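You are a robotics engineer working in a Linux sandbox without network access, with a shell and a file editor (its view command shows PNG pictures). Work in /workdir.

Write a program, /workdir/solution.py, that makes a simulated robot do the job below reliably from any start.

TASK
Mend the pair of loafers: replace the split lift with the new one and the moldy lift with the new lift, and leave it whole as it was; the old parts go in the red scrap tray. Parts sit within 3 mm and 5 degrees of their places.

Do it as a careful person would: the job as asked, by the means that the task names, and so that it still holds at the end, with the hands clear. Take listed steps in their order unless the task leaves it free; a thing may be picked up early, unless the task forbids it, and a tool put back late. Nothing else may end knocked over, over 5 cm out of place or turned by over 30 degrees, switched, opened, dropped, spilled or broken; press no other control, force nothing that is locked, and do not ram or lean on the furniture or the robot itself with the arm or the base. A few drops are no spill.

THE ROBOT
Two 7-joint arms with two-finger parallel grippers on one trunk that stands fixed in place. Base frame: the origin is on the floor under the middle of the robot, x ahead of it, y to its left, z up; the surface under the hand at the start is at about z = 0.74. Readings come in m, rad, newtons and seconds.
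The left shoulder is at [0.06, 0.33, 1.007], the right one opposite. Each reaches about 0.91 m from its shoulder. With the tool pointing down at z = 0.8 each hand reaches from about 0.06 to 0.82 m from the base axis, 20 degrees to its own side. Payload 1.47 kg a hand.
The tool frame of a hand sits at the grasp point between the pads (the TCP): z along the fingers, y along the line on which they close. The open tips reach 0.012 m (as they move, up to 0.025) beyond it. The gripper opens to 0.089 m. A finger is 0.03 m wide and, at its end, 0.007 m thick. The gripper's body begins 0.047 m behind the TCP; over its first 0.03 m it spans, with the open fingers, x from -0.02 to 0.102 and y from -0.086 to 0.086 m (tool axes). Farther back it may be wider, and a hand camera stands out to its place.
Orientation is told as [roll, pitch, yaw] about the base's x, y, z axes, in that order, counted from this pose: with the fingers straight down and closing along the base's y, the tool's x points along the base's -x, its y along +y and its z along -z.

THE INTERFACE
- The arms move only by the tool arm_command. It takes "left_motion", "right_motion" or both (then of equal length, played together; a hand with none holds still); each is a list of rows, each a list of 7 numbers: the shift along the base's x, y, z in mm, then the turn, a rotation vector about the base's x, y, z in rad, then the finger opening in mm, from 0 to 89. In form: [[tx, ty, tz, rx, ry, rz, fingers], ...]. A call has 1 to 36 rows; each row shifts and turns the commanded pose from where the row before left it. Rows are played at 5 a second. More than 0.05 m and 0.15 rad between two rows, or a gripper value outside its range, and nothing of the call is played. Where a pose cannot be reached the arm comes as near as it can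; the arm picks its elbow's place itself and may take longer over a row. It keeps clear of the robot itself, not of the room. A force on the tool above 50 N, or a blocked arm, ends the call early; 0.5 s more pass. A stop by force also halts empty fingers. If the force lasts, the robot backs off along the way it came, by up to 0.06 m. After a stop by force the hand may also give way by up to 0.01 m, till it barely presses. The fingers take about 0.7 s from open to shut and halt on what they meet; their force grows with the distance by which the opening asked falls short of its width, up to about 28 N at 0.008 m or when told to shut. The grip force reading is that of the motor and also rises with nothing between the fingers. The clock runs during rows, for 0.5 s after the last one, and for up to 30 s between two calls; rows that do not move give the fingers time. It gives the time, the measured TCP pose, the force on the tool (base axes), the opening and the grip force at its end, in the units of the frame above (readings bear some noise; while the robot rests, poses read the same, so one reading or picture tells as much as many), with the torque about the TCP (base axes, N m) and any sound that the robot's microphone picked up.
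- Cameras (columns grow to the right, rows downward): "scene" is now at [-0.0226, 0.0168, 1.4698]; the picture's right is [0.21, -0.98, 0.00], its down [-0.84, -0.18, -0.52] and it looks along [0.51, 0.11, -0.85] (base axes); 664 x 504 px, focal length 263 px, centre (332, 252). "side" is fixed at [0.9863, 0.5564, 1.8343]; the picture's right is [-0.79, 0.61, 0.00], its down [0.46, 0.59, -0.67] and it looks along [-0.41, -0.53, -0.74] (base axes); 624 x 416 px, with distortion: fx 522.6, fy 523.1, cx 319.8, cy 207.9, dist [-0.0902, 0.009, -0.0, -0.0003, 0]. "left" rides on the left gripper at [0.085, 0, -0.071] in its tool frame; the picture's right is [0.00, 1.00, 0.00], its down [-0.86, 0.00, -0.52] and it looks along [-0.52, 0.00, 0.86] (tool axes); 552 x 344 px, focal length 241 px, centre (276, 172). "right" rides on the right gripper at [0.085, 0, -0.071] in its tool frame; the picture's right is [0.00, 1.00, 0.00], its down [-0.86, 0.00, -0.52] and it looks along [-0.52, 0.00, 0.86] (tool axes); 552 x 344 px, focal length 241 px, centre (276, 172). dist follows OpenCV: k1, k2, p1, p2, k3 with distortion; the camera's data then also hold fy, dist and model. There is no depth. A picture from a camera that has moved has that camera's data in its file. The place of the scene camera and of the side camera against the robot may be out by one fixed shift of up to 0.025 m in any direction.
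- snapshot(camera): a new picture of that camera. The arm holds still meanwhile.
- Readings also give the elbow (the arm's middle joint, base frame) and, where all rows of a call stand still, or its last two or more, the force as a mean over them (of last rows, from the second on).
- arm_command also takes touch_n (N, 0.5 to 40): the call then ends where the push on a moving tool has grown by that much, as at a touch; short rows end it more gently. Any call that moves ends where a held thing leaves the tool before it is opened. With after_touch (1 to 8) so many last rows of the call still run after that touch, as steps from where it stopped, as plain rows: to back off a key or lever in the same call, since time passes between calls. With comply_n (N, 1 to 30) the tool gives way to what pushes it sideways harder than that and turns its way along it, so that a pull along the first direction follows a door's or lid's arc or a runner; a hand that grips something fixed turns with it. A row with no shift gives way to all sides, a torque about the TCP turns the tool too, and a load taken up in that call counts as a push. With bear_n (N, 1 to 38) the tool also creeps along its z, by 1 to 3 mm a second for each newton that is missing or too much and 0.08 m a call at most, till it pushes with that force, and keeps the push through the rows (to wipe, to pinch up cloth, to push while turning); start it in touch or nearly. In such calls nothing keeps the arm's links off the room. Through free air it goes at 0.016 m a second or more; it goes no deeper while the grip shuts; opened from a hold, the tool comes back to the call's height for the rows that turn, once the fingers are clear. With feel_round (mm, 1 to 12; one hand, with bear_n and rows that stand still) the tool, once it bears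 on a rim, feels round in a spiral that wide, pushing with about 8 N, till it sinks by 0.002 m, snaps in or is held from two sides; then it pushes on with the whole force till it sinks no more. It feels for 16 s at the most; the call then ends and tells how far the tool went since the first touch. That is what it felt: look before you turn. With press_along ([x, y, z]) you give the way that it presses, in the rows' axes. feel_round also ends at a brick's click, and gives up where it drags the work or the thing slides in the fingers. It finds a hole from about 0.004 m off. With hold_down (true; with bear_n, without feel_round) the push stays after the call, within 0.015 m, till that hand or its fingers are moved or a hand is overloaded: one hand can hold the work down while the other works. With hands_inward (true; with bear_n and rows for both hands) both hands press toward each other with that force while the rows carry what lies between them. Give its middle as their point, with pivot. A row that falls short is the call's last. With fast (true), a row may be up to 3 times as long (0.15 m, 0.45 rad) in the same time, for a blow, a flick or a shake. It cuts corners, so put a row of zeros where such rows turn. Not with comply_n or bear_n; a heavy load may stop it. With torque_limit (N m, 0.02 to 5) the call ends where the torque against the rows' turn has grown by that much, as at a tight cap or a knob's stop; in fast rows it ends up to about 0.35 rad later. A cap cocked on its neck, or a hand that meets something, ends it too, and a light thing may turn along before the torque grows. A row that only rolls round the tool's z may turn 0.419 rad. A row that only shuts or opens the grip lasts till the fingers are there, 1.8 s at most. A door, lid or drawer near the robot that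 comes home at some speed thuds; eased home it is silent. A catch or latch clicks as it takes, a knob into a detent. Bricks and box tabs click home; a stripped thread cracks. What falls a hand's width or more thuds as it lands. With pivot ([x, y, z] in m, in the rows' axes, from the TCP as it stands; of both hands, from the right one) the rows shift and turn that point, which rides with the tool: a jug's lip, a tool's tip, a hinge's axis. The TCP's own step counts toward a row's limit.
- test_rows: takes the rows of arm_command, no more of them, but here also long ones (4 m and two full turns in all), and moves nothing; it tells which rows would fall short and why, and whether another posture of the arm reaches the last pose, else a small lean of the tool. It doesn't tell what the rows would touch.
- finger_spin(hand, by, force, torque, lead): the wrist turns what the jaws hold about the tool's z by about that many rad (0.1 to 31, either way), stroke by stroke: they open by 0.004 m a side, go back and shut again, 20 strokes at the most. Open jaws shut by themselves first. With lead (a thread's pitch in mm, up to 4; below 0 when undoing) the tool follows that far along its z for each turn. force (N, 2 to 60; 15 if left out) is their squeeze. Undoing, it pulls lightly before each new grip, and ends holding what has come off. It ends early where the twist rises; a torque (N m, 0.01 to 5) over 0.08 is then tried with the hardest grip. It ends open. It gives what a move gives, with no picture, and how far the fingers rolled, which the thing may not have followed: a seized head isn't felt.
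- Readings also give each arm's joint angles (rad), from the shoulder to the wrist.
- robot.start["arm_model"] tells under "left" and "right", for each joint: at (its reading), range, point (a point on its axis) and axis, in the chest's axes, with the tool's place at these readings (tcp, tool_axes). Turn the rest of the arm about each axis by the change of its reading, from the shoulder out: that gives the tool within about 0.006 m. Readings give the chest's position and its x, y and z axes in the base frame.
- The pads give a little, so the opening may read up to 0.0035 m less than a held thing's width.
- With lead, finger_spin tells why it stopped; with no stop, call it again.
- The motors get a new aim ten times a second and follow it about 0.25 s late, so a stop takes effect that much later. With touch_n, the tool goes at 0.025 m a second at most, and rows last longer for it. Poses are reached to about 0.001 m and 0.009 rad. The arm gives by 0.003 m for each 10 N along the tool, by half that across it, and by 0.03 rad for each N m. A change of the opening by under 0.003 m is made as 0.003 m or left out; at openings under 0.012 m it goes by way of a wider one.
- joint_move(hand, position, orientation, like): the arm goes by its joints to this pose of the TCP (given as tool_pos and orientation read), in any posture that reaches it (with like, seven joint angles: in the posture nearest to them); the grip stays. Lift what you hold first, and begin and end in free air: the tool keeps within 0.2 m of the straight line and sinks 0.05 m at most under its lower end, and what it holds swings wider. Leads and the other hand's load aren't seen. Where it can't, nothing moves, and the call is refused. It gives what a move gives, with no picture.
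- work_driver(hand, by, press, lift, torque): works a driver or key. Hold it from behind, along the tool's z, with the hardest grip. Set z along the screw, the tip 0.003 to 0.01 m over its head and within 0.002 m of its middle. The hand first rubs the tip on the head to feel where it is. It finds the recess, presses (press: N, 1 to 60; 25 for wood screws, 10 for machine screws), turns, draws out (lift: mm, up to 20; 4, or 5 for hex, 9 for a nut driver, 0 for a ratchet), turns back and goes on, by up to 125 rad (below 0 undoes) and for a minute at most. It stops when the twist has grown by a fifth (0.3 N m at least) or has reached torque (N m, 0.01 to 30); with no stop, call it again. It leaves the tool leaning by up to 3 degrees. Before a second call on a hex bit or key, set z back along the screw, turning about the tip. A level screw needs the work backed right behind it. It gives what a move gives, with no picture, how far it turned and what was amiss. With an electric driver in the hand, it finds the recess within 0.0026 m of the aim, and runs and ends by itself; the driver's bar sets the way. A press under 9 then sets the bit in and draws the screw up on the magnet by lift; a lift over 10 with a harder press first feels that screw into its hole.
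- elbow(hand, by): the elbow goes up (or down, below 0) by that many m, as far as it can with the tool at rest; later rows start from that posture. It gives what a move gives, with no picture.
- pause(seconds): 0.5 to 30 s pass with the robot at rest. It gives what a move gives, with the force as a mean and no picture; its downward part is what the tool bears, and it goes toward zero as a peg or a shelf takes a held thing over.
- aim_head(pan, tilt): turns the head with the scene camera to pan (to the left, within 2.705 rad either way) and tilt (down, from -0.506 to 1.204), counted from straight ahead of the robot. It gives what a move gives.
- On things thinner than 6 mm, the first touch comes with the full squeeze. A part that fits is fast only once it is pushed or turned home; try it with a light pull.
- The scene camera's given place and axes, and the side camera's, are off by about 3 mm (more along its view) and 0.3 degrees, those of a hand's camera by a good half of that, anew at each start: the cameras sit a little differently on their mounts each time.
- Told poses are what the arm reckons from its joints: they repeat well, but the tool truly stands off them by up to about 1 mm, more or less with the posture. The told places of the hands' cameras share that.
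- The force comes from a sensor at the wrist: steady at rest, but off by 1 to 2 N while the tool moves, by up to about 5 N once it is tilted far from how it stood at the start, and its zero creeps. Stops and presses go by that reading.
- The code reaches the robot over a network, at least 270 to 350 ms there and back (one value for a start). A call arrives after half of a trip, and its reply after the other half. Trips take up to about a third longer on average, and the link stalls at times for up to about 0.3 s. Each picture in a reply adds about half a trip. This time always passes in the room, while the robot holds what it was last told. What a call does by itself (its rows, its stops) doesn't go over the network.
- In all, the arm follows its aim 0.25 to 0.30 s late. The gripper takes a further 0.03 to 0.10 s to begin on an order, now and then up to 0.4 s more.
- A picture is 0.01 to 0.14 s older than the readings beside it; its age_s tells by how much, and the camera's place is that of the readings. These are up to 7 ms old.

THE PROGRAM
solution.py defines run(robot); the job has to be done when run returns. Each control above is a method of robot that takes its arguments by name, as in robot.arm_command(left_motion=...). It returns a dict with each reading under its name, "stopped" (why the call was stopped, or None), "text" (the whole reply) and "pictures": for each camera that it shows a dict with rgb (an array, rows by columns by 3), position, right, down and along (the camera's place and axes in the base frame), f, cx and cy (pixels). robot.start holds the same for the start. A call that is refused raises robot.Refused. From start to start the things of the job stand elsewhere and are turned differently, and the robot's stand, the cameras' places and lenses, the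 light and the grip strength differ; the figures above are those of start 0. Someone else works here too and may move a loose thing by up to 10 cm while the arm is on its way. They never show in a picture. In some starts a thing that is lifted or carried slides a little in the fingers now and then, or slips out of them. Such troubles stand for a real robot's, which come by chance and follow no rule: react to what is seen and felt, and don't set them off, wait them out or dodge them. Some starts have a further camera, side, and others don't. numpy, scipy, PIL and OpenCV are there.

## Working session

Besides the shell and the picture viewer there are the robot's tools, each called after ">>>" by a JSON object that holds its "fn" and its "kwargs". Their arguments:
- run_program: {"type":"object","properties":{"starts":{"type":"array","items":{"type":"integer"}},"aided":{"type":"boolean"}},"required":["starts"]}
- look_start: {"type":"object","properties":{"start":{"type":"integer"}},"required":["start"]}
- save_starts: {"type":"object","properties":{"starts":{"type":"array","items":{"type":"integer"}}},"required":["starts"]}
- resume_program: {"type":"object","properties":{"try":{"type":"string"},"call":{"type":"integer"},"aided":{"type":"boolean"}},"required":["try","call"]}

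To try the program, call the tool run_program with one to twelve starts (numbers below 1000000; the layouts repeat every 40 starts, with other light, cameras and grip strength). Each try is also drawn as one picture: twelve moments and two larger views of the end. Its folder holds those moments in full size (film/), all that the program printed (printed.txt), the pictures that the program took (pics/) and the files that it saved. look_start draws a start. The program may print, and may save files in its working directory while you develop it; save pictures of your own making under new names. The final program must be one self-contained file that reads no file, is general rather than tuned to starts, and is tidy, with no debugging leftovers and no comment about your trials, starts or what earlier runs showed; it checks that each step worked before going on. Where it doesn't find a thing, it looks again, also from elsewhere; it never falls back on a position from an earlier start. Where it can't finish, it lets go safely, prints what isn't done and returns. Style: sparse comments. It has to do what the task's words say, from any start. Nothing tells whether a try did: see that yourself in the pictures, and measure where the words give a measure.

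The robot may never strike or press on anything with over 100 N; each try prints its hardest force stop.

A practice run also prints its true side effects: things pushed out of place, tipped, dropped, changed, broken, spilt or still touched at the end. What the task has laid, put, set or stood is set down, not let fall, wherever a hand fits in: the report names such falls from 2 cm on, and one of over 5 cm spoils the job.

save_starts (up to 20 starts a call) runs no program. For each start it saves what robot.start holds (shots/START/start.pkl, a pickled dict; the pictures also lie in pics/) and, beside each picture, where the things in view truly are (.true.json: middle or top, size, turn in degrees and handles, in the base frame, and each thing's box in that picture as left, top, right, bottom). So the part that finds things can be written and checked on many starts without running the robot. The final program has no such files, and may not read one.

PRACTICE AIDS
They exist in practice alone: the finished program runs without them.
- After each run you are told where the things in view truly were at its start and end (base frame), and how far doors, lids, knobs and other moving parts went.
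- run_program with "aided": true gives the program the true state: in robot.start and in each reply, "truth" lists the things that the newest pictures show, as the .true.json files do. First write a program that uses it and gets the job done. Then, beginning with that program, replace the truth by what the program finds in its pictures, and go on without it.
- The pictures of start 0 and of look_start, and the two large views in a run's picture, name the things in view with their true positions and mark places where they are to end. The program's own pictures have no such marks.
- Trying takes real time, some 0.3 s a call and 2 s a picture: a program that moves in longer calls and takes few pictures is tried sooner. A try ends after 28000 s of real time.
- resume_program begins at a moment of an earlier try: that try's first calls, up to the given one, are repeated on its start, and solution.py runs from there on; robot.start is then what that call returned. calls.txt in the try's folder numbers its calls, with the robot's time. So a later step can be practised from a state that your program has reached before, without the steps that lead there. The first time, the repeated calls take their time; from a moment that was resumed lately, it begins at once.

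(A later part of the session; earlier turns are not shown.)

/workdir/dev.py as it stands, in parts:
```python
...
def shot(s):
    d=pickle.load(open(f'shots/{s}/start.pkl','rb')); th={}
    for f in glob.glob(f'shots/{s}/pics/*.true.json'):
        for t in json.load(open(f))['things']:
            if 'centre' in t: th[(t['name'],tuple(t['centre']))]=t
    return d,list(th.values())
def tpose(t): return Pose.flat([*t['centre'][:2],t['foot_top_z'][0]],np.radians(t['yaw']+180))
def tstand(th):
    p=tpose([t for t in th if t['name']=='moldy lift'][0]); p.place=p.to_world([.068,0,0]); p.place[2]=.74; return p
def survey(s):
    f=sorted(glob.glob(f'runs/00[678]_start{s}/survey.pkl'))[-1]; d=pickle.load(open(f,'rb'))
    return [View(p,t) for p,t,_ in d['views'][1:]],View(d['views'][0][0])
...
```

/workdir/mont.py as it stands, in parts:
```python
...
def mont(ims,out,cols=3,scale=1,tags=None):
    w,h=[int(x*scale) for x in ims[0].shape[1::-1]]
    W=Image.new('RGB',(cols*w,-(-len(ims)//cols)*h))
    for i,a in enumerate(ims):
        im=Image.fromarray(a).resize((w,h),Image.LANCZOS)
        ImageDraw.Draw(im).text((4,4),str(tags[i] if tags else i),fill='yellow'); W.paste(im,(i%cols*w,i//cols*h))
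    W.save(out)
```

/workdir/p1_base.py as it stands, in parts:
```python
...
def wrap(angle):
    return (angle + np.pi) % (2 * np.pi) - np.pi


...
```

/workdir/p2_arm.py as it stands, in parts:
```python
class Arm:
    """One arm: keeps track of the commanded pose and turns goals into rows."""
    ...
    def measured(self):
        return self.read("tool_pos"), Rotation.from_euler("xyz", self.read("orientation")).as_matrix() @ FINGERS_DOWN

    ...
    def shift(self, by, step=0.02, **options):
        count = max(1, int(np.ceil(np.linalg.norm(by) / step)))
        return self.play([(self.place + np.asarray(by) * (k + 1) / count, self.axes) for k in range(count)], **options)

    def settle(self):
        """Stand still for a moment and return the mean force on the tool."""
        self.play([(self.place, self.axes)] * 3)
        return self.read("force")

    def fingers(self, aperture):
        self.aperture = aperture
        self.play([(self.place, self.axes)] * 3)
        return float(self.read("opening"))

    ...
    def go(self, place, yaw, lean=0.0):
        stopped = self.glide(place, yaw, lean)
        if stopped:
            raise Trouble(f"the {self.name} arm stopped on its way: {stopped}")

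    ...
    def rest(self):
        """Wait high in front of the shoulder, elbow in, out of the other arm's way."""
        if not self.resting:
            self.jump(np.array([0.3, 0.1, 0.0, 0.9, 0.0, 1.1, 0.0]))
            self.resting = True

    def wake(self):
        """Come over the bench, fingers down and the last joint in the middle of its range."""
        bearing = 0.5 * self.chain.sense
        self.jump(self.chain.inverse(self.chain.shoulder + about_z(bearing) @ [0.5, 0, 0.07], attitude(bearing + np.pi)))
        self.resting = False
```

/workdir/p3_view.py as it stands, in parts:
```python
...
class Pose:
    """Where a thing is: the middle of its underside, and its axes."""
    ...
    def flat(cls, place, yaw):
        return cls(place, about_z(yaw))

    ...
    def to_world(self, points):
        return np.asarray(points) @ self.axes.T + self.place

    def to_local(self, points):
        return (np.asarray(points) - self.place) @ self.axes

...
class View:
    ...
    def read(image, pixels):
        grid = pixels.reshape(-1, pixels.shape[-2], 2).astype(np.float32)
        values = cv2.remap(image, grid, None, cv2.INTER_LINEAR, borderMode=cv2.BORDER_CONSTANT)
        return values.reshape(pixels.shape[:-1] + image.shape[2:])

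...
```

```bash
cd /workdir && cat p3_view.py p4_fit.py dev.py mont.py e.py; ls runs
```

```text
def box(xs, ys, zs):
    return np.array([[x, y, z] for x in xs for y in ys for z in zs])


def mesh(xs, ys, z=0.0):
    x, y = np.meshgrid(xs, ys)
    return np.stack([x, y, np.full_like(x, z)], axis=-1)


class Pose:
    """Where a thing is: the middle of its underside, and its axes."""

    def __init__(self, place, axes):
        self.place, self.axes = np.array(place, float), axes

    @classmethod
    def flat(cls, place, yaw):
        return cls(place, about_z(yaw))

    @property
    def yaw(self):
        return np.arctan2(self.axes[1, 0], self.axes[0, 0])

    def to_world(self, points):
        return np.asarray(points) @ self.axes.T + self.place

    def to_local(self, points):
        return (np.asarray(points) - self.place) @ self.axes

    def moved(self, by):
        """Shifted and turned along and about its own axes."""
        return Pose(self.to_world(by[:3]), self.axes @ turn(by[3:]))


class View:
    """A picture with its camera; for a hand camera, the fingers are masked out."""

    def __init__(self, picture, tool=None, opening=0.089):
        self.eye = np.array(picture["position"], float)
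        self.axes = np.array([picture["right"], picture["down"], picture["along"]], float)
        self.focal, self.centre = picture["f"], np.array([picture["cx"], picture["cy"]]) - 0.5
        self.rgb = np.asarray(picture["rgb"], np.float32)
        self.tone = np.sqrt(cv2.GaussianBlur(self.rgb, (0, 0), 0.7) + 4)
        self.log = np.log(cv2.GaussianBlur(self.rgb, (0, 0), 1.0) + 4)
        self.clear = np.ones(self.rgb.shape[:2], np.float32)
        self.tool = tool and Pose(*tool)
        if tool:
            half, tip = opening / 2, tip_reach(opening)
            for side in (-1, 1):
                for ys, zs in (((0, 0.009), (-0.03, 0.002)), ((0, 0.016), (-0.06, -0.022)),
                               ((0, 0.042), (-0.075, -0.046))):
                    self.hide(self.tool.to_world(box((-0.018, 0.018), side * (half + np.array(ys)), tip + np.array(zs))))

    def hide(self, points):
        hull = cv2.convexHull(np.round(self.project(points)).astype(np.int32))
        cv2.fillConvexPoly(self.clear, hull, 0.0)

    def project(self, points):
        seen = (points - self.eye) @ self.axes.T
        return np.clip(self.centre + self.focal * seen[..., :2] / np.maximum(seen[..., 2:], 1e-3), -9999, 9999)

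    @staticmethod
    def read(image, pixels):
        grid = pixels.reshape(-1, pixels.shape[-2], 2).astype(np.float32)
        values = cv2.remap(image, grid, None, cv2.INTER_LINEAR, borderMode=cv2.BORDER_CONSTANT)
        return values.reshape(pixels.shape[:-1] + image.shape[2:])

    def sample(self, image, points):
        return self.read(image, self.project(points))

    def sees(self, points):
        return self.sample(self.clear, points) > 0.99

    def colour(self, points):
        """Median log colour at those of the points that are in view, or None."""
        seen = self.sees(points)
        return np.median(self.sample(self.log, points)[seen], axis=0) if seen.sum() >= 5 else None


class Shape:
    """Edges of a thing: points, their tangents, and the way the wall faces for edges at a wall's foot."""

    def __init__(self, *loops):
        self.points, self.tangents, self.facing, self.wall = (np.concatenate(column) for column in zip(*loops))

    def visible(self, view, pose):
        """The edge points worth matching in that view, with their normals in the picture."""
        points = pose.to_world(self.points)
        pixels = view.project(points)
        along = view.project(pose.to_world(self.points + 1e-3 * self.tangents)) - pixels
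        normals = along[:, ::-1] * [1, -1] / np.maximum(np.linalg.norm(along, axis=1, keepdims=True), 1e-9)
        outward = pose.axes @ np.cross(self.tangents, UP).T
        wall_seen = np.einsum("ij,ji->i", view.eye - points, outward) > 0
        foot = view.project(pose.to_world(self.points - self.wall[:, None] * UP))
        crowded = wall_seen & (self.wall > 0) & (np.abs(np.sum((foot - pixels) * normals, axis=1)) < 3.5)
        keep = view.sees(points) & np.where(self.facing, wall_seen, ~crowded)
        return self.points[keep], normals[keep]


def loop(corners, z, step=0.002, foot=False, wall=0.0):
    """Evenly spaced edge points round an anticlockwise polygon."""
    corners = np.asarray(corners, float)
    sides = np.roll(corners, -1, axis=0) - corners
    lengths = np.linalg.norm(sides, axis=1)
    ends = np.cumsum(lengths)
    count = int(round(ends[-1] / step))
    run = (np.arange(count) + 0.5) * ends[-1] / count
    side = np.searchsorted(ends, run)
    tangents = sides[side] / lengths[side, None]
    points = corners[side] + tangents * (run - ends[side] + lengths[side])[:, None]
    return np.c_[points, np.full(count, z)], np.c_[tangents, np.zeros(count)], np.full(count, foot), np.full(count, wall)


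def rectangle(x0, x1, y0, y1):
    return np.array([[x0, y0], [x1, y0], [x1, y1], [x0, y1]])


def arc(centre, radius, first, last, count):
    angles = np.linspace(first, last, count)
    return np.c_[np.cos(angles), np.sin(angles)] * radius + centre


def slab(outline, height, step=0.002):
    return loop(outline, height, step, wall=height), loop(outline, 0.0, step, foot=True)


def edge_profiles(view, pixels, normals, radius):
    offsets = np.arange(-radius - 0.5, radius + 0.51, 0.5)
    tones = view.read(view.tone, pixels[:, None] + normals[:, None] * offsets[:, None])
    return offsets[1:-1], np.linalg.norm(tones[:, 2:] - tones[:, :-2], axis=2)


def search(view, shape, pose, **ranges):
    """The best edge match on a grid of shifts (x, y, z) and turns (pitch, roll, yaw) round a pose."""
    points, normals = shape.visible(view, pose)
    if len(points) < 15:
        return pose
    grids = np.meshgrid(*(ranges.get(name, [0.0]) for name in FREEDOMS), indexing="ij")
    moves = np.stack(grids, axis=-1).reshape(-1, 6)
    moved = np.einsum("mij,nj->mni", turn(moves[:, 3:]), points) + moves[:, None, :3]
    pixels = view.project(pose.to_world(moved))
    slope = np.linalg.norm(view.read(view.tone, pixels + normals) - view.read(view.tone, pixels - normals), axis=2)
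    slope *= (view.read(view.clear, pixels + normals) > 0.99) & (view.read(view.clear, pixels - normals) > 0.99)
    return pose.moved(moves[np.argmax(np.mean(slope / (slope + 2.0), axis=1))])


def fit(views, shape, pose, radii=(3, 2, 2, 1.5), **spread):
    """Pull a pose onto the pictures' edges; spread names what may change, and by about how much.

    Returns the pose and the share of the outline that found a sharp edge.
    """
    free = [FREEDOMS.index(name) for name in spread]
    stiffness = np.diag(1 / np.array(list(spread.values())) ** 2)
    total, support = np.zeros(len(free)), 0.0
    for radius in radii:
        rows, misses, weights = [], [], []
        for view in views:
            points, normals = shape.visible(view, pose)
            if len(points) < 8:
                continue
            pixels = view.project(pose.to_world(points))
            offsets, slope = edge_profiles(view, pixels, normals, radius + 0.5)
            best = 1 + np.argmax((slope * np.exp(-0.5 * (offsets / (1.2 * radius)) ** 2))[:, 1:-1], axis=1)
            before, peak, after = (slope[np.arange(len(best)), best + k] for k in (-1, 0, 1))
            crest = np.clip(0.25 * (after - before) / np.maximum(2 * peak - before - after, 1e-3), -0.5, 0.5)
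            misses.append(offsets[best] + crest)
            weights.append(peak ** 2 / (peak ** 2 + 0.3) * (peak > 0.9 * np.maximum(before, after)))
            nudged = [view.project(pose.moved(1e-4 * np.eye(6)[k]).to_world(points)) for k in free]
            rows.append(np.sum((np.array(nudged) - pixels) * normals, axis=2).T / 1e-4)
        if not rows:
            return pose, 0.0
        rows, misses, weights = np.concatenate(rows), np.concatenate(misses), np.concatenate(weights)
        step = np.zeros(len(free))
        for scale in (radius, 0.6 * radius, 0.35 * radius):
            trust = weights / (1 + ((misses - rows @ step) / scale) ** 2) ** 2
            step = np.linalg.solve(rows.T * trust @ rows + stiffness, rows.T @ (trust * misses) - stiffness @ total)
        total += step
        move = np.zeros(6)
        move[free] = step
        pose = pose.moved(move)
        support = np.mean(weights * (np.abs(misses - rows @ step) < 1.0))
    return pose, support


def stencil(res, half, yaw, *regions):
    """A top-view kernel from (polygon, weight) pairs, later ones painted over earlier ones."""
    count = int(half / res)
    kernel = np.zeros((2 * count + 1, 2 * count + 1), np.float32)
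    for polygon, weight in regions:
        corners = (polygon @ about_z(yaw)[:2, :2].T / res + count) * 16
        cv2.fillPoly(kernel, [np.round(corners).astype(np.int32)], weight, shift=4)
    return kernel


def peaks(image, grid, half, regions, turns, count):
    """Best matches in a top view of: mean over the +1 regions less mean over the -1 regions."""
    res = grid[0, 1, 0] - grid[0, 0, 0]
    scores = []
    for yaw in turns:
        kernel = stencil(res, half, yaw, *regions)
        kernel = (kernel > 0) / np.sum(kernel > 0) - (kernel < 0) / np.sum(kernel < 0)
        scores.append(cv2.filter2D(image.astype(np.float32), -1, kernel.astype(np.float32), borderType=cv2.BORDER_CONSTANT))
    best, which = np.max(scores, axis=0), np.argmax(scores, axis=0)
    rows, columns = np.nonzero((best == ndimage.maximum_filter(best, int(half / res))) & (best > 0.05))
    order = np.argsort(-best[rows, columns])[:count]
    return [(best[r, c], Pose.flat(grid[r, c], turns[which[r, c]])) for r, c in zip(rows[order], columns[order])]
import pickle,json,glob,time,sys
from mont import *
for f in sorted(glob.glob('p[0-9]_*.py')): exec(compile(open(f).read(),f,'exec'))
def start_views(d):
    out={}
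    for h in HANDS:
        out[h]=View(d['pictures'][h],(np.array(d[h+'_tool_pos']),Rotation.from_euler('xyz',d[h+'_orientation']).as_matrix()@FINGERS_DOWN))
    out['scene']=View(d['pictures']['scene']); return out
def shot(s):
    d=pickle.load(open(f'shots/{s}/start.pkl','rb')); th={}
    for f in glob.glob(f'shots/{s}/pics/*.true.json'):
        for t in json.load(open(f))['things']:
            if 'centre' in t: th[(t['name'],tuple(t['centre']))]=t
    return d,list(th.values())
def tpose(t): return Pose.flat([*t['centre'][:2],t['foot_top_z'][0]],np.radians(t['yaw']+180))
def tstand(th):
    p=tpose([t for t in th if t['name']=='moldy lift'][0]); p.place=p.to_world([.068,0,0]); p.place[2]=.74; return p
def survey(s):
    f=sorted(glob.glob(f'runs/00[678]_start{s}/survey.pkl'))[-1]; d=pickle.load(open(f,'rb'))
    return [View(p,t) for p,t,_ in d['views'][1:]],View(d['views'][0][0])
SURV=[0,3,4,5,9,12,13,17,23,24,26]
import pickle,sys,numpy as np,cv2
from PIL import Image,ImageDraw
def mont(ims,out,cols=3,scale=1,tags=None):
    w,h=[int(x*scale) for x in ims[0].shape[1::-1]]
    W=Image.new('RGB',(cols*w,-(-len(ims)//cols)*h))
    for i,a in enumerate(ims):
        im=Image.fromarray(a).resize((w,h),Image.LANCZOS)
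        ImageDraw.Draw(im).text((4,4),str(tags[i] if tags else i),fill='yellow'); W.paste(im,(i%cols*w,i//cols*h))
    W.save(out)
import pickle
def run(robot):
    tr=[t for t in robot.start['truth'] if t['name']=='moldy lift'][0]
    a=np.radians(tr['yaw']+180); Rs=about_z(a); o=np.array(tr['centre'])+Rs@[.068,0,0]; o[2]=0
    L,Rr=Arm(robot,'left'),Arm(robot,'right')
    Rr.rest(); L.wake()
    out=[]
    out.append((robot.snapshot(camera='scene')['pictures']['scene'],None,None))
    for xy,t in (((-.19,-.03),(-.17,0)),((-.12,.19),(-.1,.12)),((.05,.14),(.05,.06)),((.2,.22),(.22,.1)),((.3,.06),(.26,.03)),((.19,-.06),(.2,-.03))):
        L.go(*L.viewpoint(o+Rs@[*xy,1.13],o+Rs@[*t,.74]))
        r=robot.snapshot(camera='left'); out.append((r['pictures']['left'],L.measured(),r['truth']))
    pickle.dump(dict(start=robot.start,views=out,o=o,a=a),open('survey.pkl','wb'))
003_start0
004_start0
005_start0
006_start0
006_start17
007_start0
007_start12
007_start13
007_start24
007_start26
007_start3
007_start4
007_start9
008_start0
008_start12
008_start13
008_start23
008_start24
008_start26
008_start5
```

View /workdir/start0/pics/000_scene.png

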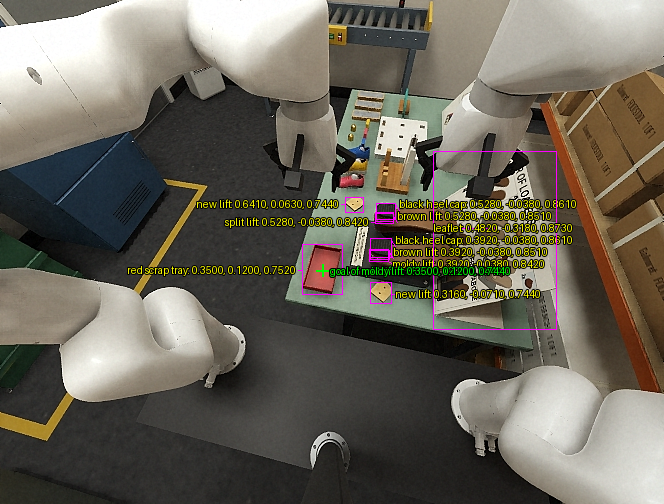

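```bash
cd /workdir && cat > t.py <<'E'
from dev import *
ims=[]
for s in (0,3):
    vs,sc=survey(s); ims+=[v.rgb.astype(np.uint8) for v in vs]
mont(ims,'v/a.png',3)
d,th=shot(0)
for t in th: print({k:v for k,v in t.items() if k!='box'})
E
python t.py
```

```text
{'name': 'new lift', 'centre': [0.641, 0.063, 0.744], 'size': [0.052, 0.056, 0.009], 'yaw': 53.0, 'tilt': 0, 'foot_top_z': [0.74, 0.749]}
{'name': 'brown lift', 'centre': [0.528, -0.038, 0.851], 'size': [0.052, 0.056, 0.009], 'yaw': -180.0, 'tilt': 0, 'foot_top_z': [0.847, 0.856]}
{'name': 'new lift', 'centre': [0.316, -0.071, 0.744], 'size': [0.052, 0.056, 0.009], 'yaw': 59.0, 'tilt': 0, 'foot_top_z': [0.74, 0.749]}
{'name': 'brown lift', 'centre': [0.392, -0.038, 0.851], 'size': [0.052, 0.056, 0.009], 'yaw': -180.0, 'tilt': 0, 'foot_top_z': [0.847, 0.856]}
{'name': 'black heel cap', 'centre': [0.528, -0.038, 0.861], 'size': [0.052, 0.056, 0.01], 'yaw': -180.0, 'tilt': 0, 'foot_top_z': [0.856, 0.866]}
{'name': 'black heel cap', 'centre': [0.392, -0.038, 0.861], 'size': [0.052, 0.056, 0.01], 'yaw': -180.0, 'tilt': 0, 'foot_top_z': [0.856, 0.866]}
{'name': 'split lift', 'centre': [0.528, -0.038, 0.842], 'size': [0.052, 0.056, 0.009], 'yaw': -180.0, 'tilt': 0, 'foot_top_z': [0.838, 0.847]}
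{'name': 'moldy lift', 'centre': [0.392, -0.038, 0.842], 'size': [0.052, 0.056, 0.009], 'yaw': -180.0, 'tilt': 0, 'foot_top_z': [0.838, 0.847]}
{'name': 'red scrap tray', 'centre': [0.35, 0.12, 0.752], 'size': [0.15, 0.09, 0.024], 'yaw': -180.0, 'tilt': 0, 'foot_top_z': [0.74, 0.764]}
{'name': 'leaflet', 'centre': [0.482, -0.318, 0.873], 'size': [0.42, 0.193, 0.265], 'yaw': 180.0, 'tilt': 0, 'foot_top_z': [0.74, 1.005]}
```

View /workdir/v/a.png

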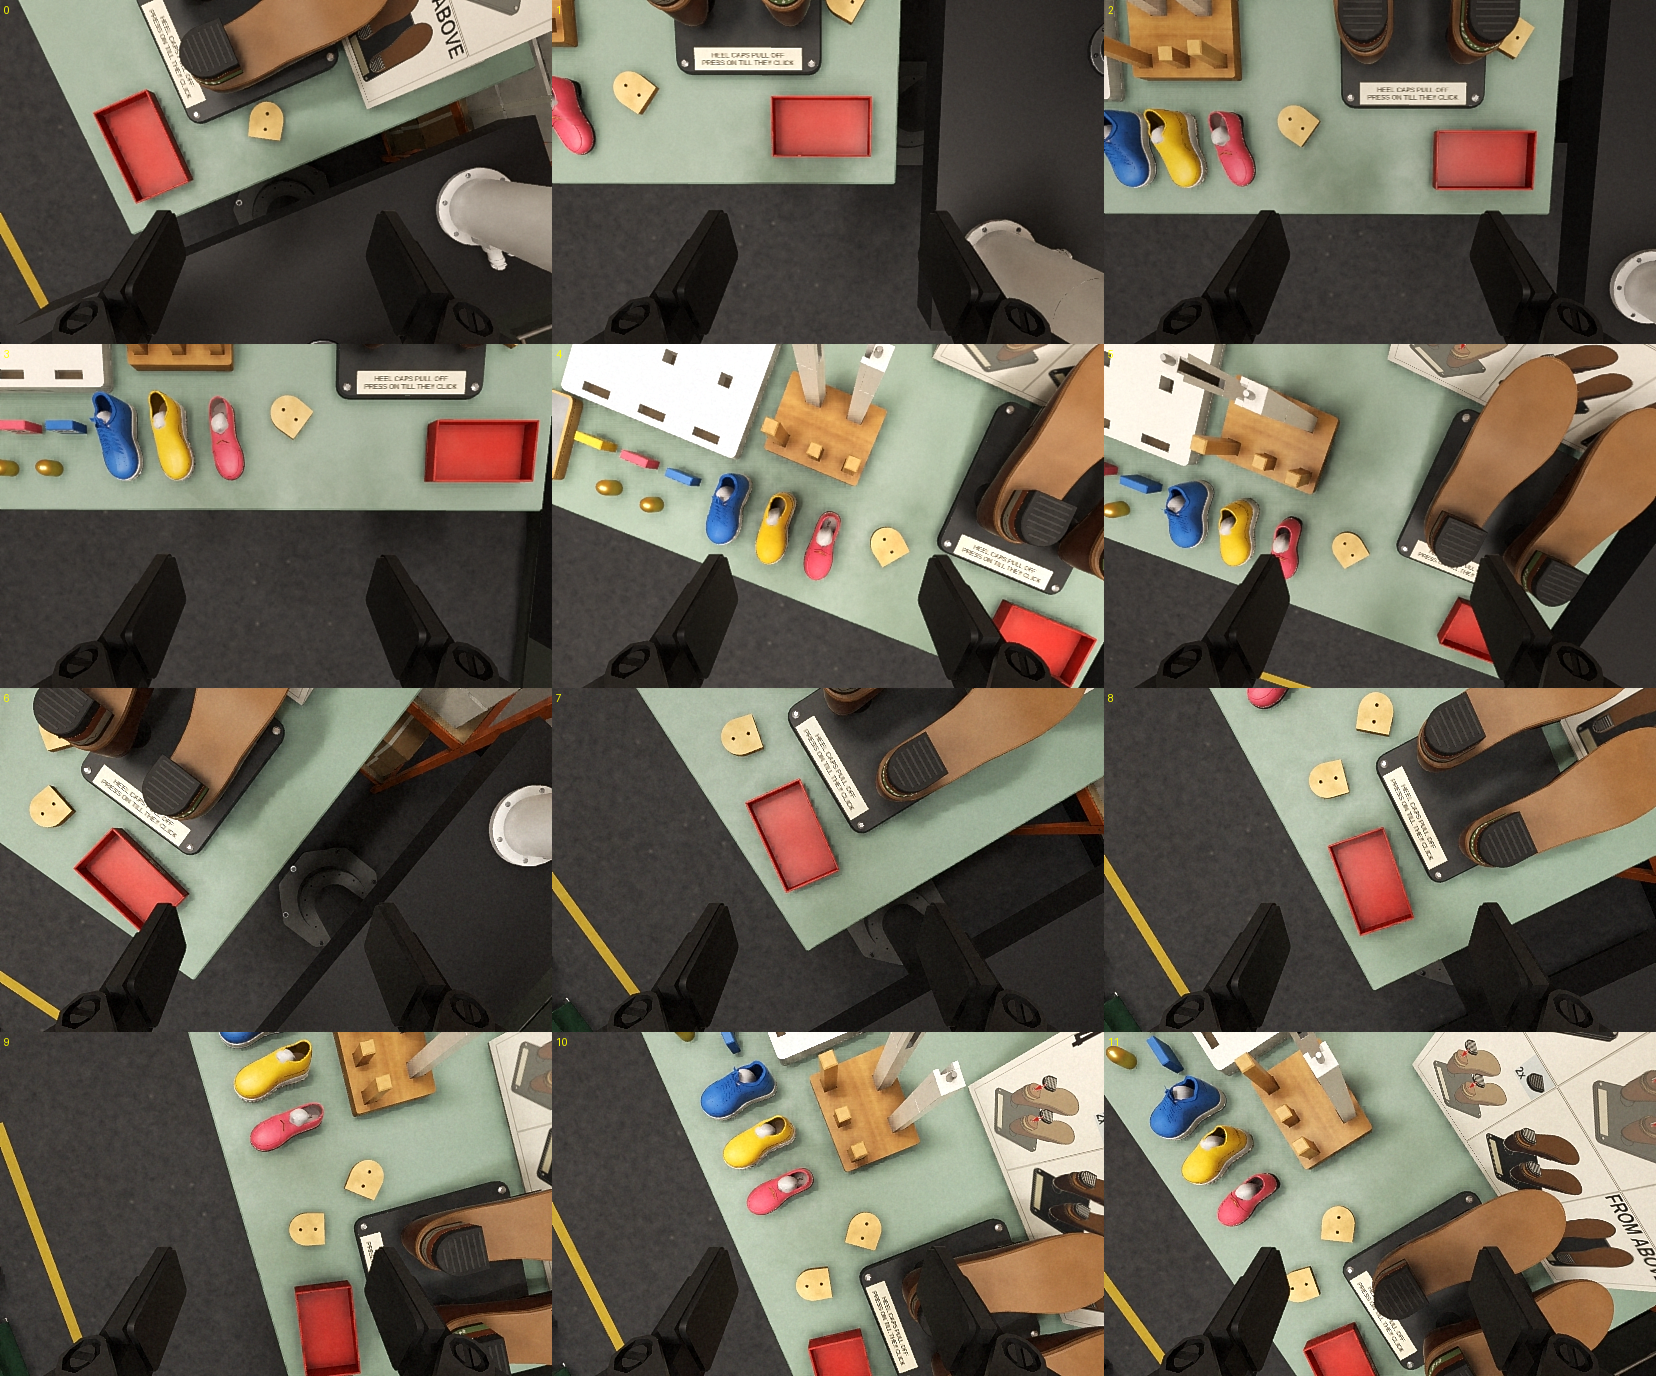

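```bash
cd /workdir && cat > t.py <<'E'
from dev import *
for s in range(28):
    d,th=shot(s)
    try: S=tstand(th)
    except Exception as e: print(s,'no moldy'); continue
    o=f"{s:2d} S({S.place[0]:.3f},{S.place[1]:.3f}) yaw {np.degrees(S.yaw):.0f} "
    for t in th:
        if t['name'] in('new lift','red scrap tray'):
            p=S.to_local(np.array(t['centre'])); o+=f" {t['name'][:3]}({p[0]:.3f},{p[1]:.3f},{np.degrees(wrap(tpose(t).yaw-S.yaw)):.0f})"
    print(o, 'side' in d['pictures'])
E
python t.py
```

```text
 0 S(0.460,-0.038) yaw 0  new(0.181,0.101,-127) new(-0.144,-0.033,-121) red(-0.110,0.158,0) True
 1 S(0.510,-0.188) yaw 0  new(0.143,0.187,-139) new(0.031,0.107,-152) red(-0.110,0.158,0) True
 2 S(0.510,-0.038) yaw 0  new(0.187,0.136,29) new(0.155,0.001,42) red(-0.110,0.158,0) True
 3 S(0.560,-0.038) yaw -0  new(0.169,0.040,-127) new(0.114,0.152,-13) red(-0.056,0.162,172) True
 4 S(0.600,-0.020) yaw 45  new(0.167,0.034,137) new(-0.146,-0.066,150) red(-0.110,0.158,0) True
 5 S(0.510,-0.188) yaw 0  new(0.196,0.159,-108) new(0.208,-0.009,-4) red(-0.028,0.161,-2) True
 6 S(0.460,-0.088) yaw -0  new(0.179,0.162,-35) new(0.022,0.151,27) red(-0.110,0.158,0) True
 7 S(0.510,-0.088) yaw -0  new(0.197,-0.031,-14) new(-0.153,0.013,-36) red(-0.110,0.158,0) True
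 8 S(0.510,-0.038) yaw 0  new(0.206,0.072,-177) new(0.124,0.136,161) red(-0.064,0.148,-166) False
 9 S(0.560,-0.038) yaw 0  new(0.036,0.130,174) new(0.166,0.036,156) red(-0.110,0.158,0) True
10 S(0.460,-0.088) yaw 0  new(0.165,0.101,34) new(0.064,0.122,165) red(-0.110,0.158,0) False
11 S(0.460,-0.038) yaw 0  new(0.178,0.152,-44) new(0.027,0.142,-100) red(-0.110,0.158,0) False
12 S(0.460,-0.038) yaw 0  new(-0.147,0.015,-145) new(0.193,-0.087,47) red(0.001,0.132,-178) True
13 S(0.510,-0.138) yaw 0  new(0.117,0.135,-82) new(0.198,-0.079,-33) red(-0.110,0.158,0) True
14 S(0.460,-0.038) yaw 0  new(0.180,0.149,-76) new(0.151,-0.013,151) red(0.011,0.150,-16) True
15 S(0.560,-0.138) yaw 0  new(0.176,0.074,174) new(0.039,0.183,-88) red(-0.110,0.158,0) True
16 S(0.560,-0.038) yaw 0  new(0.195,0.195,125) new(0.145,0.068,85) red(-0.024,0.173,152) True
17 S(0.560,-0.188) yaw 0  new(0.075,0.141,-124) new(0.172,0.078,-117) red(-0.110,0.158,0) True
18 S(0.460,-0.038) yaw 0  new(0.196,0.084,-104) new(-0.146,-0.004,112) red(-0.002,0.164,-35) True
19 S(0.510,-0.038) yaw 0  new(0.164,0.144,-19) new(0.045,0.117,167) red(-0.110,0.158,0) False
20 S(0.460,-0.088) yaw 0  new(0.145,-0.043,94) new(0.052,0.141,-24) red(-0.110,0.158,0) True
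21 S(0.510,-0.088) yaw 0  new(0.175,-0.002,-91) new(0.092,0.133,20) red(-0.110,0.158,0) True
22 S(0.510,-0.038) yaw 0  new(0.192,0.116,122) new(-0.155,0.046,39) red(-0.037,0.171,-159) True
23 S(0.600,-0.020) yaw 45  new(0.197,0.066,69) new(0.035,0.119,-119) red(-0.157,0.017,91) True
24 S(0.460,-0.038) yaw -0  new(0.185,0.055,75) new(0.113,0.142,-92) red(-0.110,0.158,0) True
25 S(0.460,-0.038) yaw -0  new(0.059,0.117,122) new(-0.152,0.024,-149) red(-0.110,0.158,0) True
26 S(0.560,-0.088) yaw 0  new(0.200,0.067,-174) new(-0.148,-0.097,124) red(-0.110,0.158,0) True
27 S(0.460,-0.038) yaw 0  new(0.178,-0.046,-45) new(0.109,0.175,-167) red(-0.110,0.158,0) True
```

```bash
cd /workdir && cat > t.py <<'E'
from dev import *
log=pickle.load(open('runs/005_start0/log.pkl','rb'))
print([(i,l[0],l[1]) for i,l in enumerate(log)])
ims=[log[i][2]['pictures'][log[i][1]]['rgb'] for i in (1,2,3,4,9,12,13,18,21,22,27,28)]
mont([np.asarray(i) for i in ims],'v/a.png',3)
E
python t.py
```

```text
[(0, 'side', 'left'), (1, 'above', 'left'), (2, 'around', 'left'), (3, 'held', 'left'), (4, 'lifted', 'left'), (5, 'look', 'left'), (6, 'down', 'left'), (7, 'released', 'left'), (8, 'parked', 'left'), (9, 'heel', 'left'), (10, 'above', 'left'), (11, 'around', 'left'), (12, 'held', 'left'), (13, 'lifted', 'left'), (14, 'look', 'left'), (15, 'down', 'left'), (16, 'released', 'left'), (17, 'parked', 'left'), (18, 'heel', 'left'), (19, 'above', 'left'), (20, 'around', 'left'), (21, 'held', 'left'), (22, 'lifted', 'left'), (23, 'look', 'left'), (24, 'down', 'left'), (25, 'released', 'left'), (26, 'parked', 'left'), (27, 'heel', 'left'), (28, 'heel', 'left')]
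```

View /workdir/v/a.png

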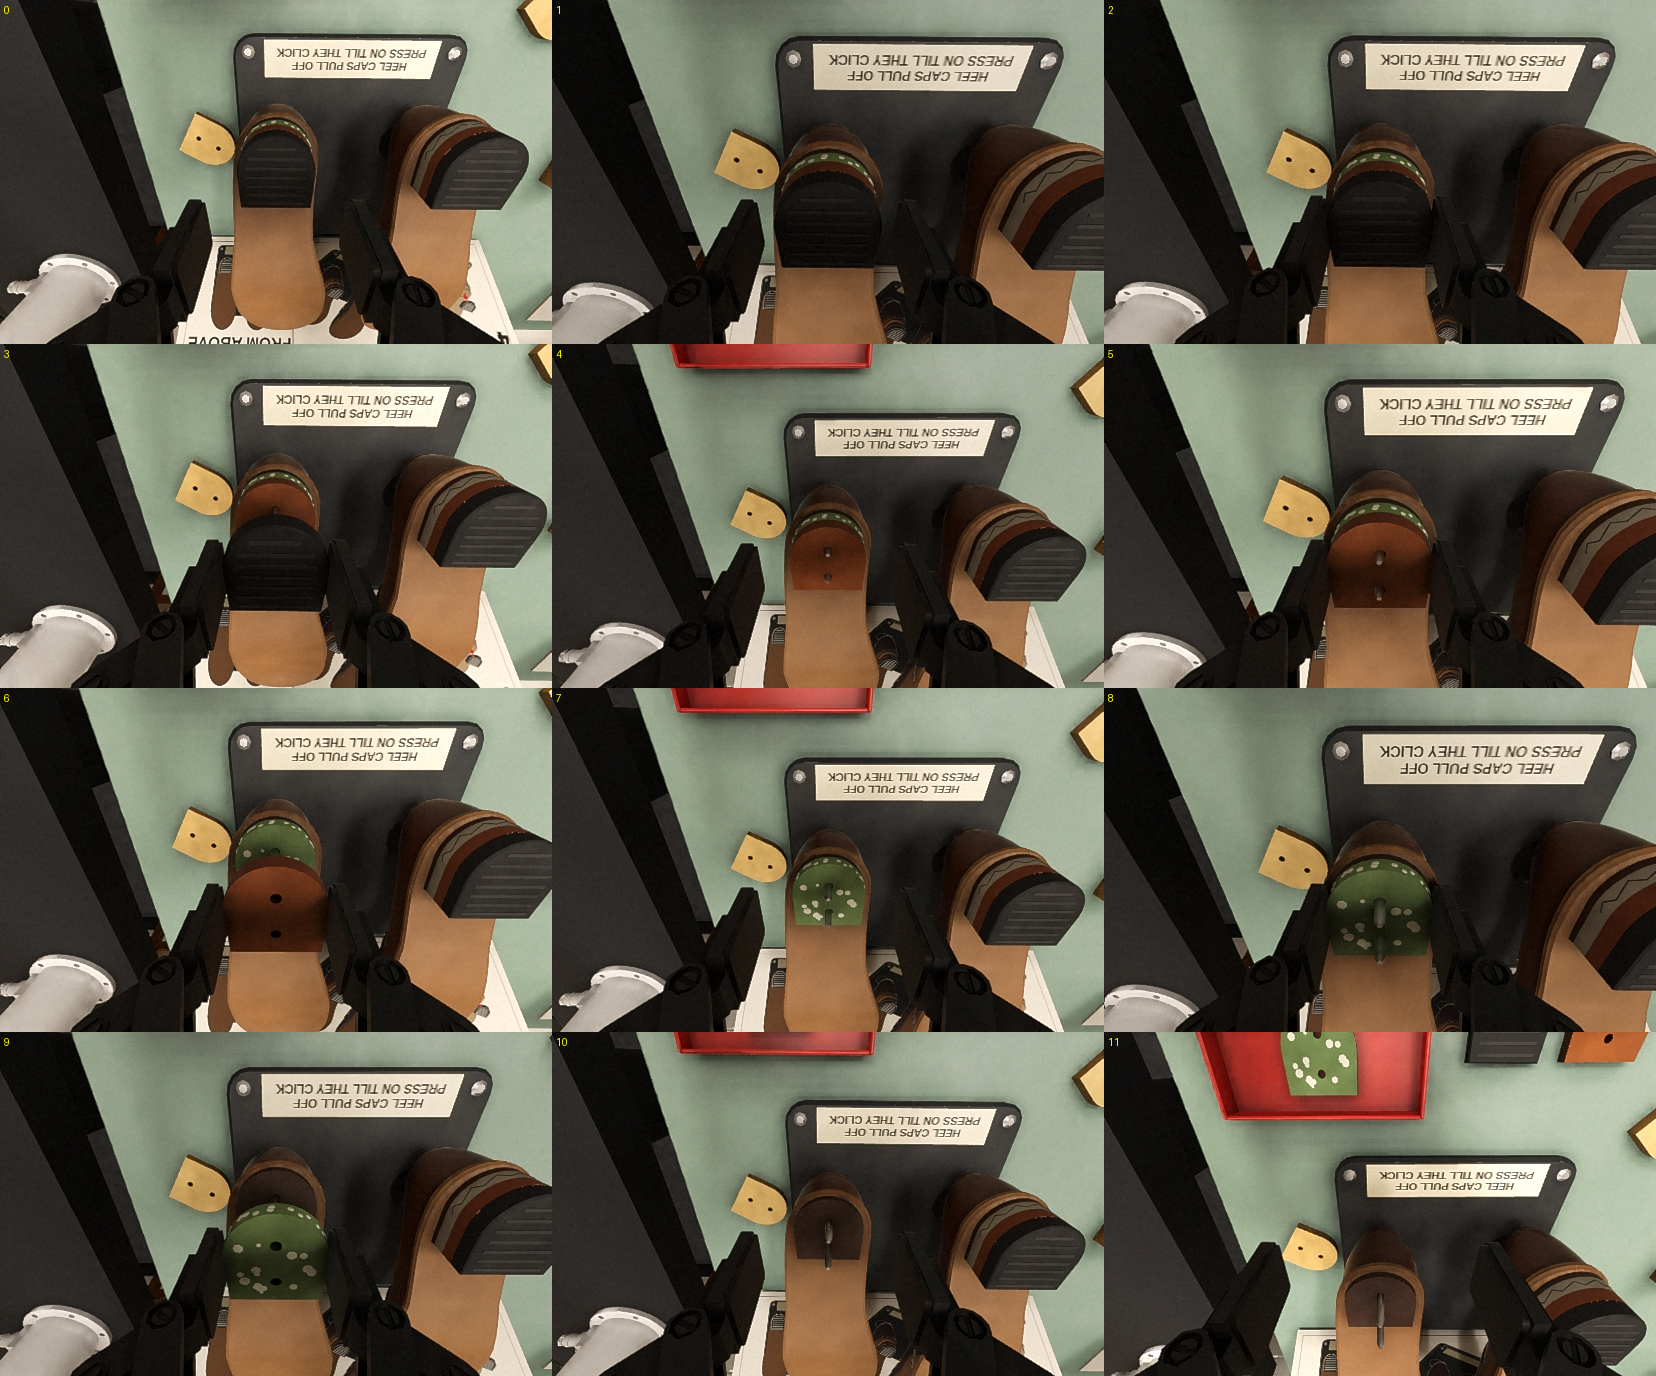

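```bash
cd /workdir && cat > e.py <<'E'
import pickle
LOG=[]
def tp(t): return Pose.flat([*t['centre'][:2],t['foot_top_z'][0]],np.radians(t['yaw']+180))
def run(robot):
    T=robot.start['truth']
    tr=[t for t in T if t['name']=='moldy lift'][0]
    H=tp(tr); S=Pose.flat(H.to_world([.068,0,-.098]),H.yaw)
    new=tp([t for t in T if t['name']=='new lift' and t['centre'][0]>.5][0])
    tray=tp([t for t in T if t['name']=='red scrap tray'][0])
    L,Rr=Arm(robot,'left'),Arm(robot,'right')
    Rr.rest(); L.wake(); A=L; G=0.0247
    def snap(tag):
        r=robot.snapshot(camera='left'); LOG.append((tag,r['pictures']['left'],A.measured(),float(A.read('opening')),r['truth']))
    def say(tag,st=None):
        print(tag,st and st[:70],np.round(A.read('tool_pos'),4),np.round(A.read('force'),1),np.round(A.read('torque'),2),A.read('opening'),A.state.get('heard'),A.state['clock'])
    def pick(p):
        A.aperture=.066
        A.go([*p.place[:2],.905],p.yaw-np.pi/2)
        A.go(p.place+[0,0,G+.03],p.yaw-np.pi/2); snap('above')
        say('down',A.shift([0,0,-.03],touch_n=6)); A.fingers(.04); say('grip'); snap('held')
        say('pull',A.shift([0,0,.03],step=.005)); snap('lifted')
        A.go([*p.place[:2],.905],p.yaw-np.pi/2)
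    def put(p,pins=False,off=(0,0,0)):
        A.go([*p.place[:2],.905],p.yaw-np.pi/2)
        z=(.868 if pins else p.place[2]+.008)+G
        A.go(np.array([*p.place[:2],z])+off,p.yaw-np.pi/2); snap('before')
        say('put',A.shift([0,0,p.place[2]+G-z-.003],step=.004,touch_n=8 if pins else 3)); print('   above seat',A.read('tool_pos')[2]-G-p.place[2])
        A.settle(); say('settled'); snap('set')
    def release(p):
        A.fingers(.066); A.shift([0,0,.03]); snap('released'); A.go([*p.place[:2],.905],p.yaw-np.pi/2)
    lv=lambda k:Pose.flat(H.place+[0,0,.009*k],H.yaw)
    P1=Pose.flat(S.to_world([.02,.16,0]),S.yaw); P2=Pose.flat(S.to_world([.105,.16,0]),S.yaw)
    pick(lv(2)); put(P1); release(P1)
    pick(lv(1)); put(P2); release(P2)
    TT=Pose.flat(tray.to_world([0.02,0,.004]),S.yaw)
    pick(lv(0)); put(TT); release(TT)
    pick(new); put(lv(0),True); release(H)
    pick(P2); put(lv(1),True); release(H)
    pick(P1); put(lv(2),True)
    for k in range(3):
        say('press',A.shift([0,0,-.01],step=.002,touch_n=12)); A.settle(); say(' s'); snap('press')
        if A.state.get('heard'): break
    release(H)
    pickle.dump(LOG,open('log.pkl','wb'))
E
cat p1_base.py p2_arm.py p3_view.py p4_fit.py e.py > solution.py
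```

```text
(no output)
```

>>> {"fn": "run_program", "kwargs": {"starts": [0], "aided": true}}

```text
start 0: the program crashed; ended at 0 s after 0 calls; force stops 0; side effects: none; picture: runs/009_start0/film.png
truly, at the start (base frame, m): new lift middle [0.641, 0.063, 0.744], turned 53.0 degrees; brown lift middle [0.528, -0.038, 0.851], turned -180.0 degrees; new lift middle [0.316, -0.071, 0.744], turned 59.0 degrees; brown lift middle [0.392, -0.038, 0.851], turned -180.0 degrees; black heel cap middle [0.528, -0.038, 0.861], turned -180.0 degrees; black heel cap middle [0.392, -0.038, 0.861], turned -180.0 degrees; split lift middle [0.528, -0.038, 0.842], turned -180.0 degrees; moldy lift middle [0.392, -0.038, 0.842], turned -180.0 degrees; red scrap tray top [0.35, 0.12, 0.744], turned -180.0 degrees; red scrap tray middle [0.35, 0.12, 0.752], turned -180.0 degrees; leaflet middle [0.482, -0.318, 0.873], turned 180.0 degrees
truly, at the end (base frame, m): new lift middle [0.641, 0.063, 0.744], turned 53.0 degrees; brown lift middle [0.528, -0.038, 0.851], turned -180.0 degrees; new lift middle [0.316, -0.071, 0.744], turned 59.0 degrees; brown lift middle [0.392, -0.038, 0.851], turned -180.0 degrees; black heel cap middle [0.528, -0.038, 0.861], turned -180.0 degrees; black heel cap middle [0.392, -0.038, 0.861], turned -180.0 degrees; split lift middle [0.528, -0.038, 0.842], turned -180.0 degrees; moldy lift middle [0.392, -0.038, 0.842], turned -180.0 degrees; red scrap tray top [0.35, 0.12, 0.744], turned -180.0 degrees; red scrap tray middle [0.35, 0.12, 0.752], turned -180.0 degrees; leaflet middle [0.482, -0.318, 0.873], turned 180.0 degrees
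Traceback (most recent call last):
  File "solution.py", line 456, in run
    tray=tp([t for t in T if t['name']=='red scrap tray'][0])
  File "solution.py", line 450, in tp
    def tp(t): return Pose.flat([*t['centre'][:2],t['foot_top_z'][0]],np.radians(t['yaw']+180))
                                  ~^^^^^^^^^^
KeyError: 'centre'
```

```bash
cd /workdir && sed -i "s/T=robot.start\['truth'\]/T=[t for t in robot.start['truth'] if 'centre' in t]/" e.py && cat p1_base.py p2_arm.py p3_view.py p4_fit.py e.py > solution.py
```

```text
(no output)
```

>>> {"fn": "run_program", "kwargs": {"starts": [0], "aided": true}}

```text
start 0: the program ran to its end; ended at 185 s after 125 calls; force stops 0; side effects: none; picture: runs/010_start0/film.png
truly, at the start (base frame, m): new lift middle [0.641, 0.063, 0.744], turned 53.0 degrees; brown lift middle [0.528, -0.038, 0.851], turned -180.0 degrees; new lift middle [0.316, -0.071, 0.744], turned 59.0 degrees; brown lift middle [0.392, -0.038, 0.851], turned -180.0 degrees; black heel cap middle [0.528, -0.038, 0.861], turned -180.0 degrees; black heel cap middle [0.392, -0.038, 0.861], turned -180.0 degrees; split lift middle [0.528, -0.038, 0.842], turned -180.0 degrees; moldy lift middle [0.392, -0.038, 0.842], turned -180.0 degrees; red scrap tray top [0.35, 0.12, 0.744], turned -180.0 degrees; red scrap tray middle [0.35, 0.12, 0.752], turned -180.0 degrees; leaflet middle [0.482, -0.318, 0.873], turned 180.0 degrees
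truly, at the end (base frame, m): new lift middle [0.392, -0.037, 0.842], turned 180.0 degrees; brown lift middle [0.528, -0.038, 0.851], turned -180.0 degrees; new lift middle [0.316, -0.071, 0.744], turned 59.0 degrees; brown lift middle [0.392, -0.038, 0.851], turned -180.0 degrees; black heel cap middle [0.528, -0.038, 0.861], turned -180.0 degrees; black heel cap middle [0.392, -0.038, 0.862], turned -180.0 degrees; split lift middle [0.528, -0.038, 0.842], turned -180.0 degrees; moldy lift middle [0.37, 0.12, 0.748], turned -180.0 degrees; red scrap tray top [0.35, 0.12, 0.744], turned -180.0 degrees; red scrap tray middle [0.35, 0.12, 0.752], turned -180.0 degrees; leaflet middle [0.482, -0.318, 0.873], turned 180.0 degrees; medium post middle [0.745, -0.025, 0.778], turned -180.0 degrees; sign mast middle [0.765, -0.1, 0.834], turned 0.0 degrees; pink baby loafer middle [0.736, 0.105, 0.765], turned -176.0 degrees; short post middle [0.8, -0.025, 0.768], turned -180.0 degrees; sign mast middle [0.83, -0.1, 0.834], turned -180.0 degrees
1203 0.7683] [-0.1  0.1 -0.2] [-0.01 -0.04  0.  ] 0.0521 None 80.8
   above seat -0.00039999999999995595
settled None [0.3698 0.1202 0.7683] [ 0.   0.1 -0.1] [-0.03 -0.01 -0.01] 0.0521 None 82.5
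down None [0.6398 0.0627 0.7651] [-0.2  0.1  0. ] [-0.02 -0.04  0.  ] 0.0655 None 97.3
grip None [0.6397 0.0628 0.7649] [-0.3  0.2  0.3] [-0.04 -0.04  0.  ] 0.0521 None 99.0
pull None [0.6393 0.0628 0.7946] [ 0.2  0.1 -0.6] [-0.02  0.02  0.  ] 0.0521 None 101.5
put stopped in row 9 (left hand): the force on the tool changed by as much [ 0.3916 -0.0386  0.8628] [ 1.2 -2.9 -0.1] [-0.08 -0.06  0.02] 0.0521 None 113.3
   above seat 0.00010000000000010001
settled None [ 0.3916 -0.0386  0.8628] [ 1.4 -2.9 -0.1] [-0.08 -0.04  0.01] 0.0521 None 114.8
down None [0.5646 0.1226 0.7649] [0.  0.  0.2] [-0.01 -0.02 -0.01] 0.0655 None 127.1
grip None [0.5642 0.1229 0.7645] [-0.4  0.   0.5] [ 0.   -0.06 -0.02] 0.0521 None 128.8
pull None [0.5646 0.1225 0.795 ] [ 0.   0.  -0.3] [ 0.    0.   -0.01] 0.0521 None 131.4
put None [ 0.3919 -0.0378  0.8715] [-1.1  1.4  4.4] [0.   0.08 0.  ] 0.0521 None 140.4
   above seat -0.00019999999999997797
settled None [ 0.3921 -0.0378  0.8715] [-0.8  1.3  4.1] [ 0.12 -0.01  0.  ] 0.0521 None 141.9
down None [0.4797 0.1228 0.7648] [-0.3  0.   0.3] [-0.01 -0.05 -0.01] 0.0655 None 153.8
grip None [0.4794 0.123  0.7649] [-0.5  0.5  0.9] [-0.05  0.02 -0.02] 0.0499 None 155.5
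pull None [0.4797 0.1222 0.7952] [-0.2  0.1 -0.1] [-0.01 -0.04 -0.02] 0.0499 None 158.1
put stopped in row 4 (left hand): the force on the tool changed by as much [ 0.392  -0.0378  0.8822] [-0.1  0.5  1. ] [-0.01  0.01  0.01] 0.0521 None 166.6
   above seat 0.0014999999999999458
settled None [ 0.3919 -0.0378  0.8823] [-0.1  0.4  0.7] [0.   0.01 0.  ] 0.0521 None 168.1
press stopped in row 5 (left hand): the force on the tool changed by as much [ 0.3919 -0.0378  0.8822] [-0.1  0.2  0.7] [0.   0.02 0.  ] 0.0521 None 170.5
 s None [ 0.392  -0.0378  0.8822] [-0.2  0.5  1. ] [0.   0.01 0.  ] 0.0521 None 172.0
press stopped in row 5 (left hand): the force on the tool changed by as much [ 0.3918 -0.0378  0.8822] [0.  0.4 0.7] [-0.02  0.01  0.  ] 0.0521 None 174.4
 s None [ 0.392  -0.0378  0.8822] [-0.2  0.5  0.6] [-0.01  0.    0.  ] 0.0521 None 175.9
press stopped in row 5 (left hand): the force on the tool changed by as much [ 0.3919 -0.0378  0.8822] [-0.2  0.4  0.4] [-0.02  0.    0.  ] 0.0521 None 178.2
 s None [ 0.392  -0.0378  0.8822] [0.  0.5 0.7] [-0.02  0.03  0.  ] 0.0521 None 179.8
```

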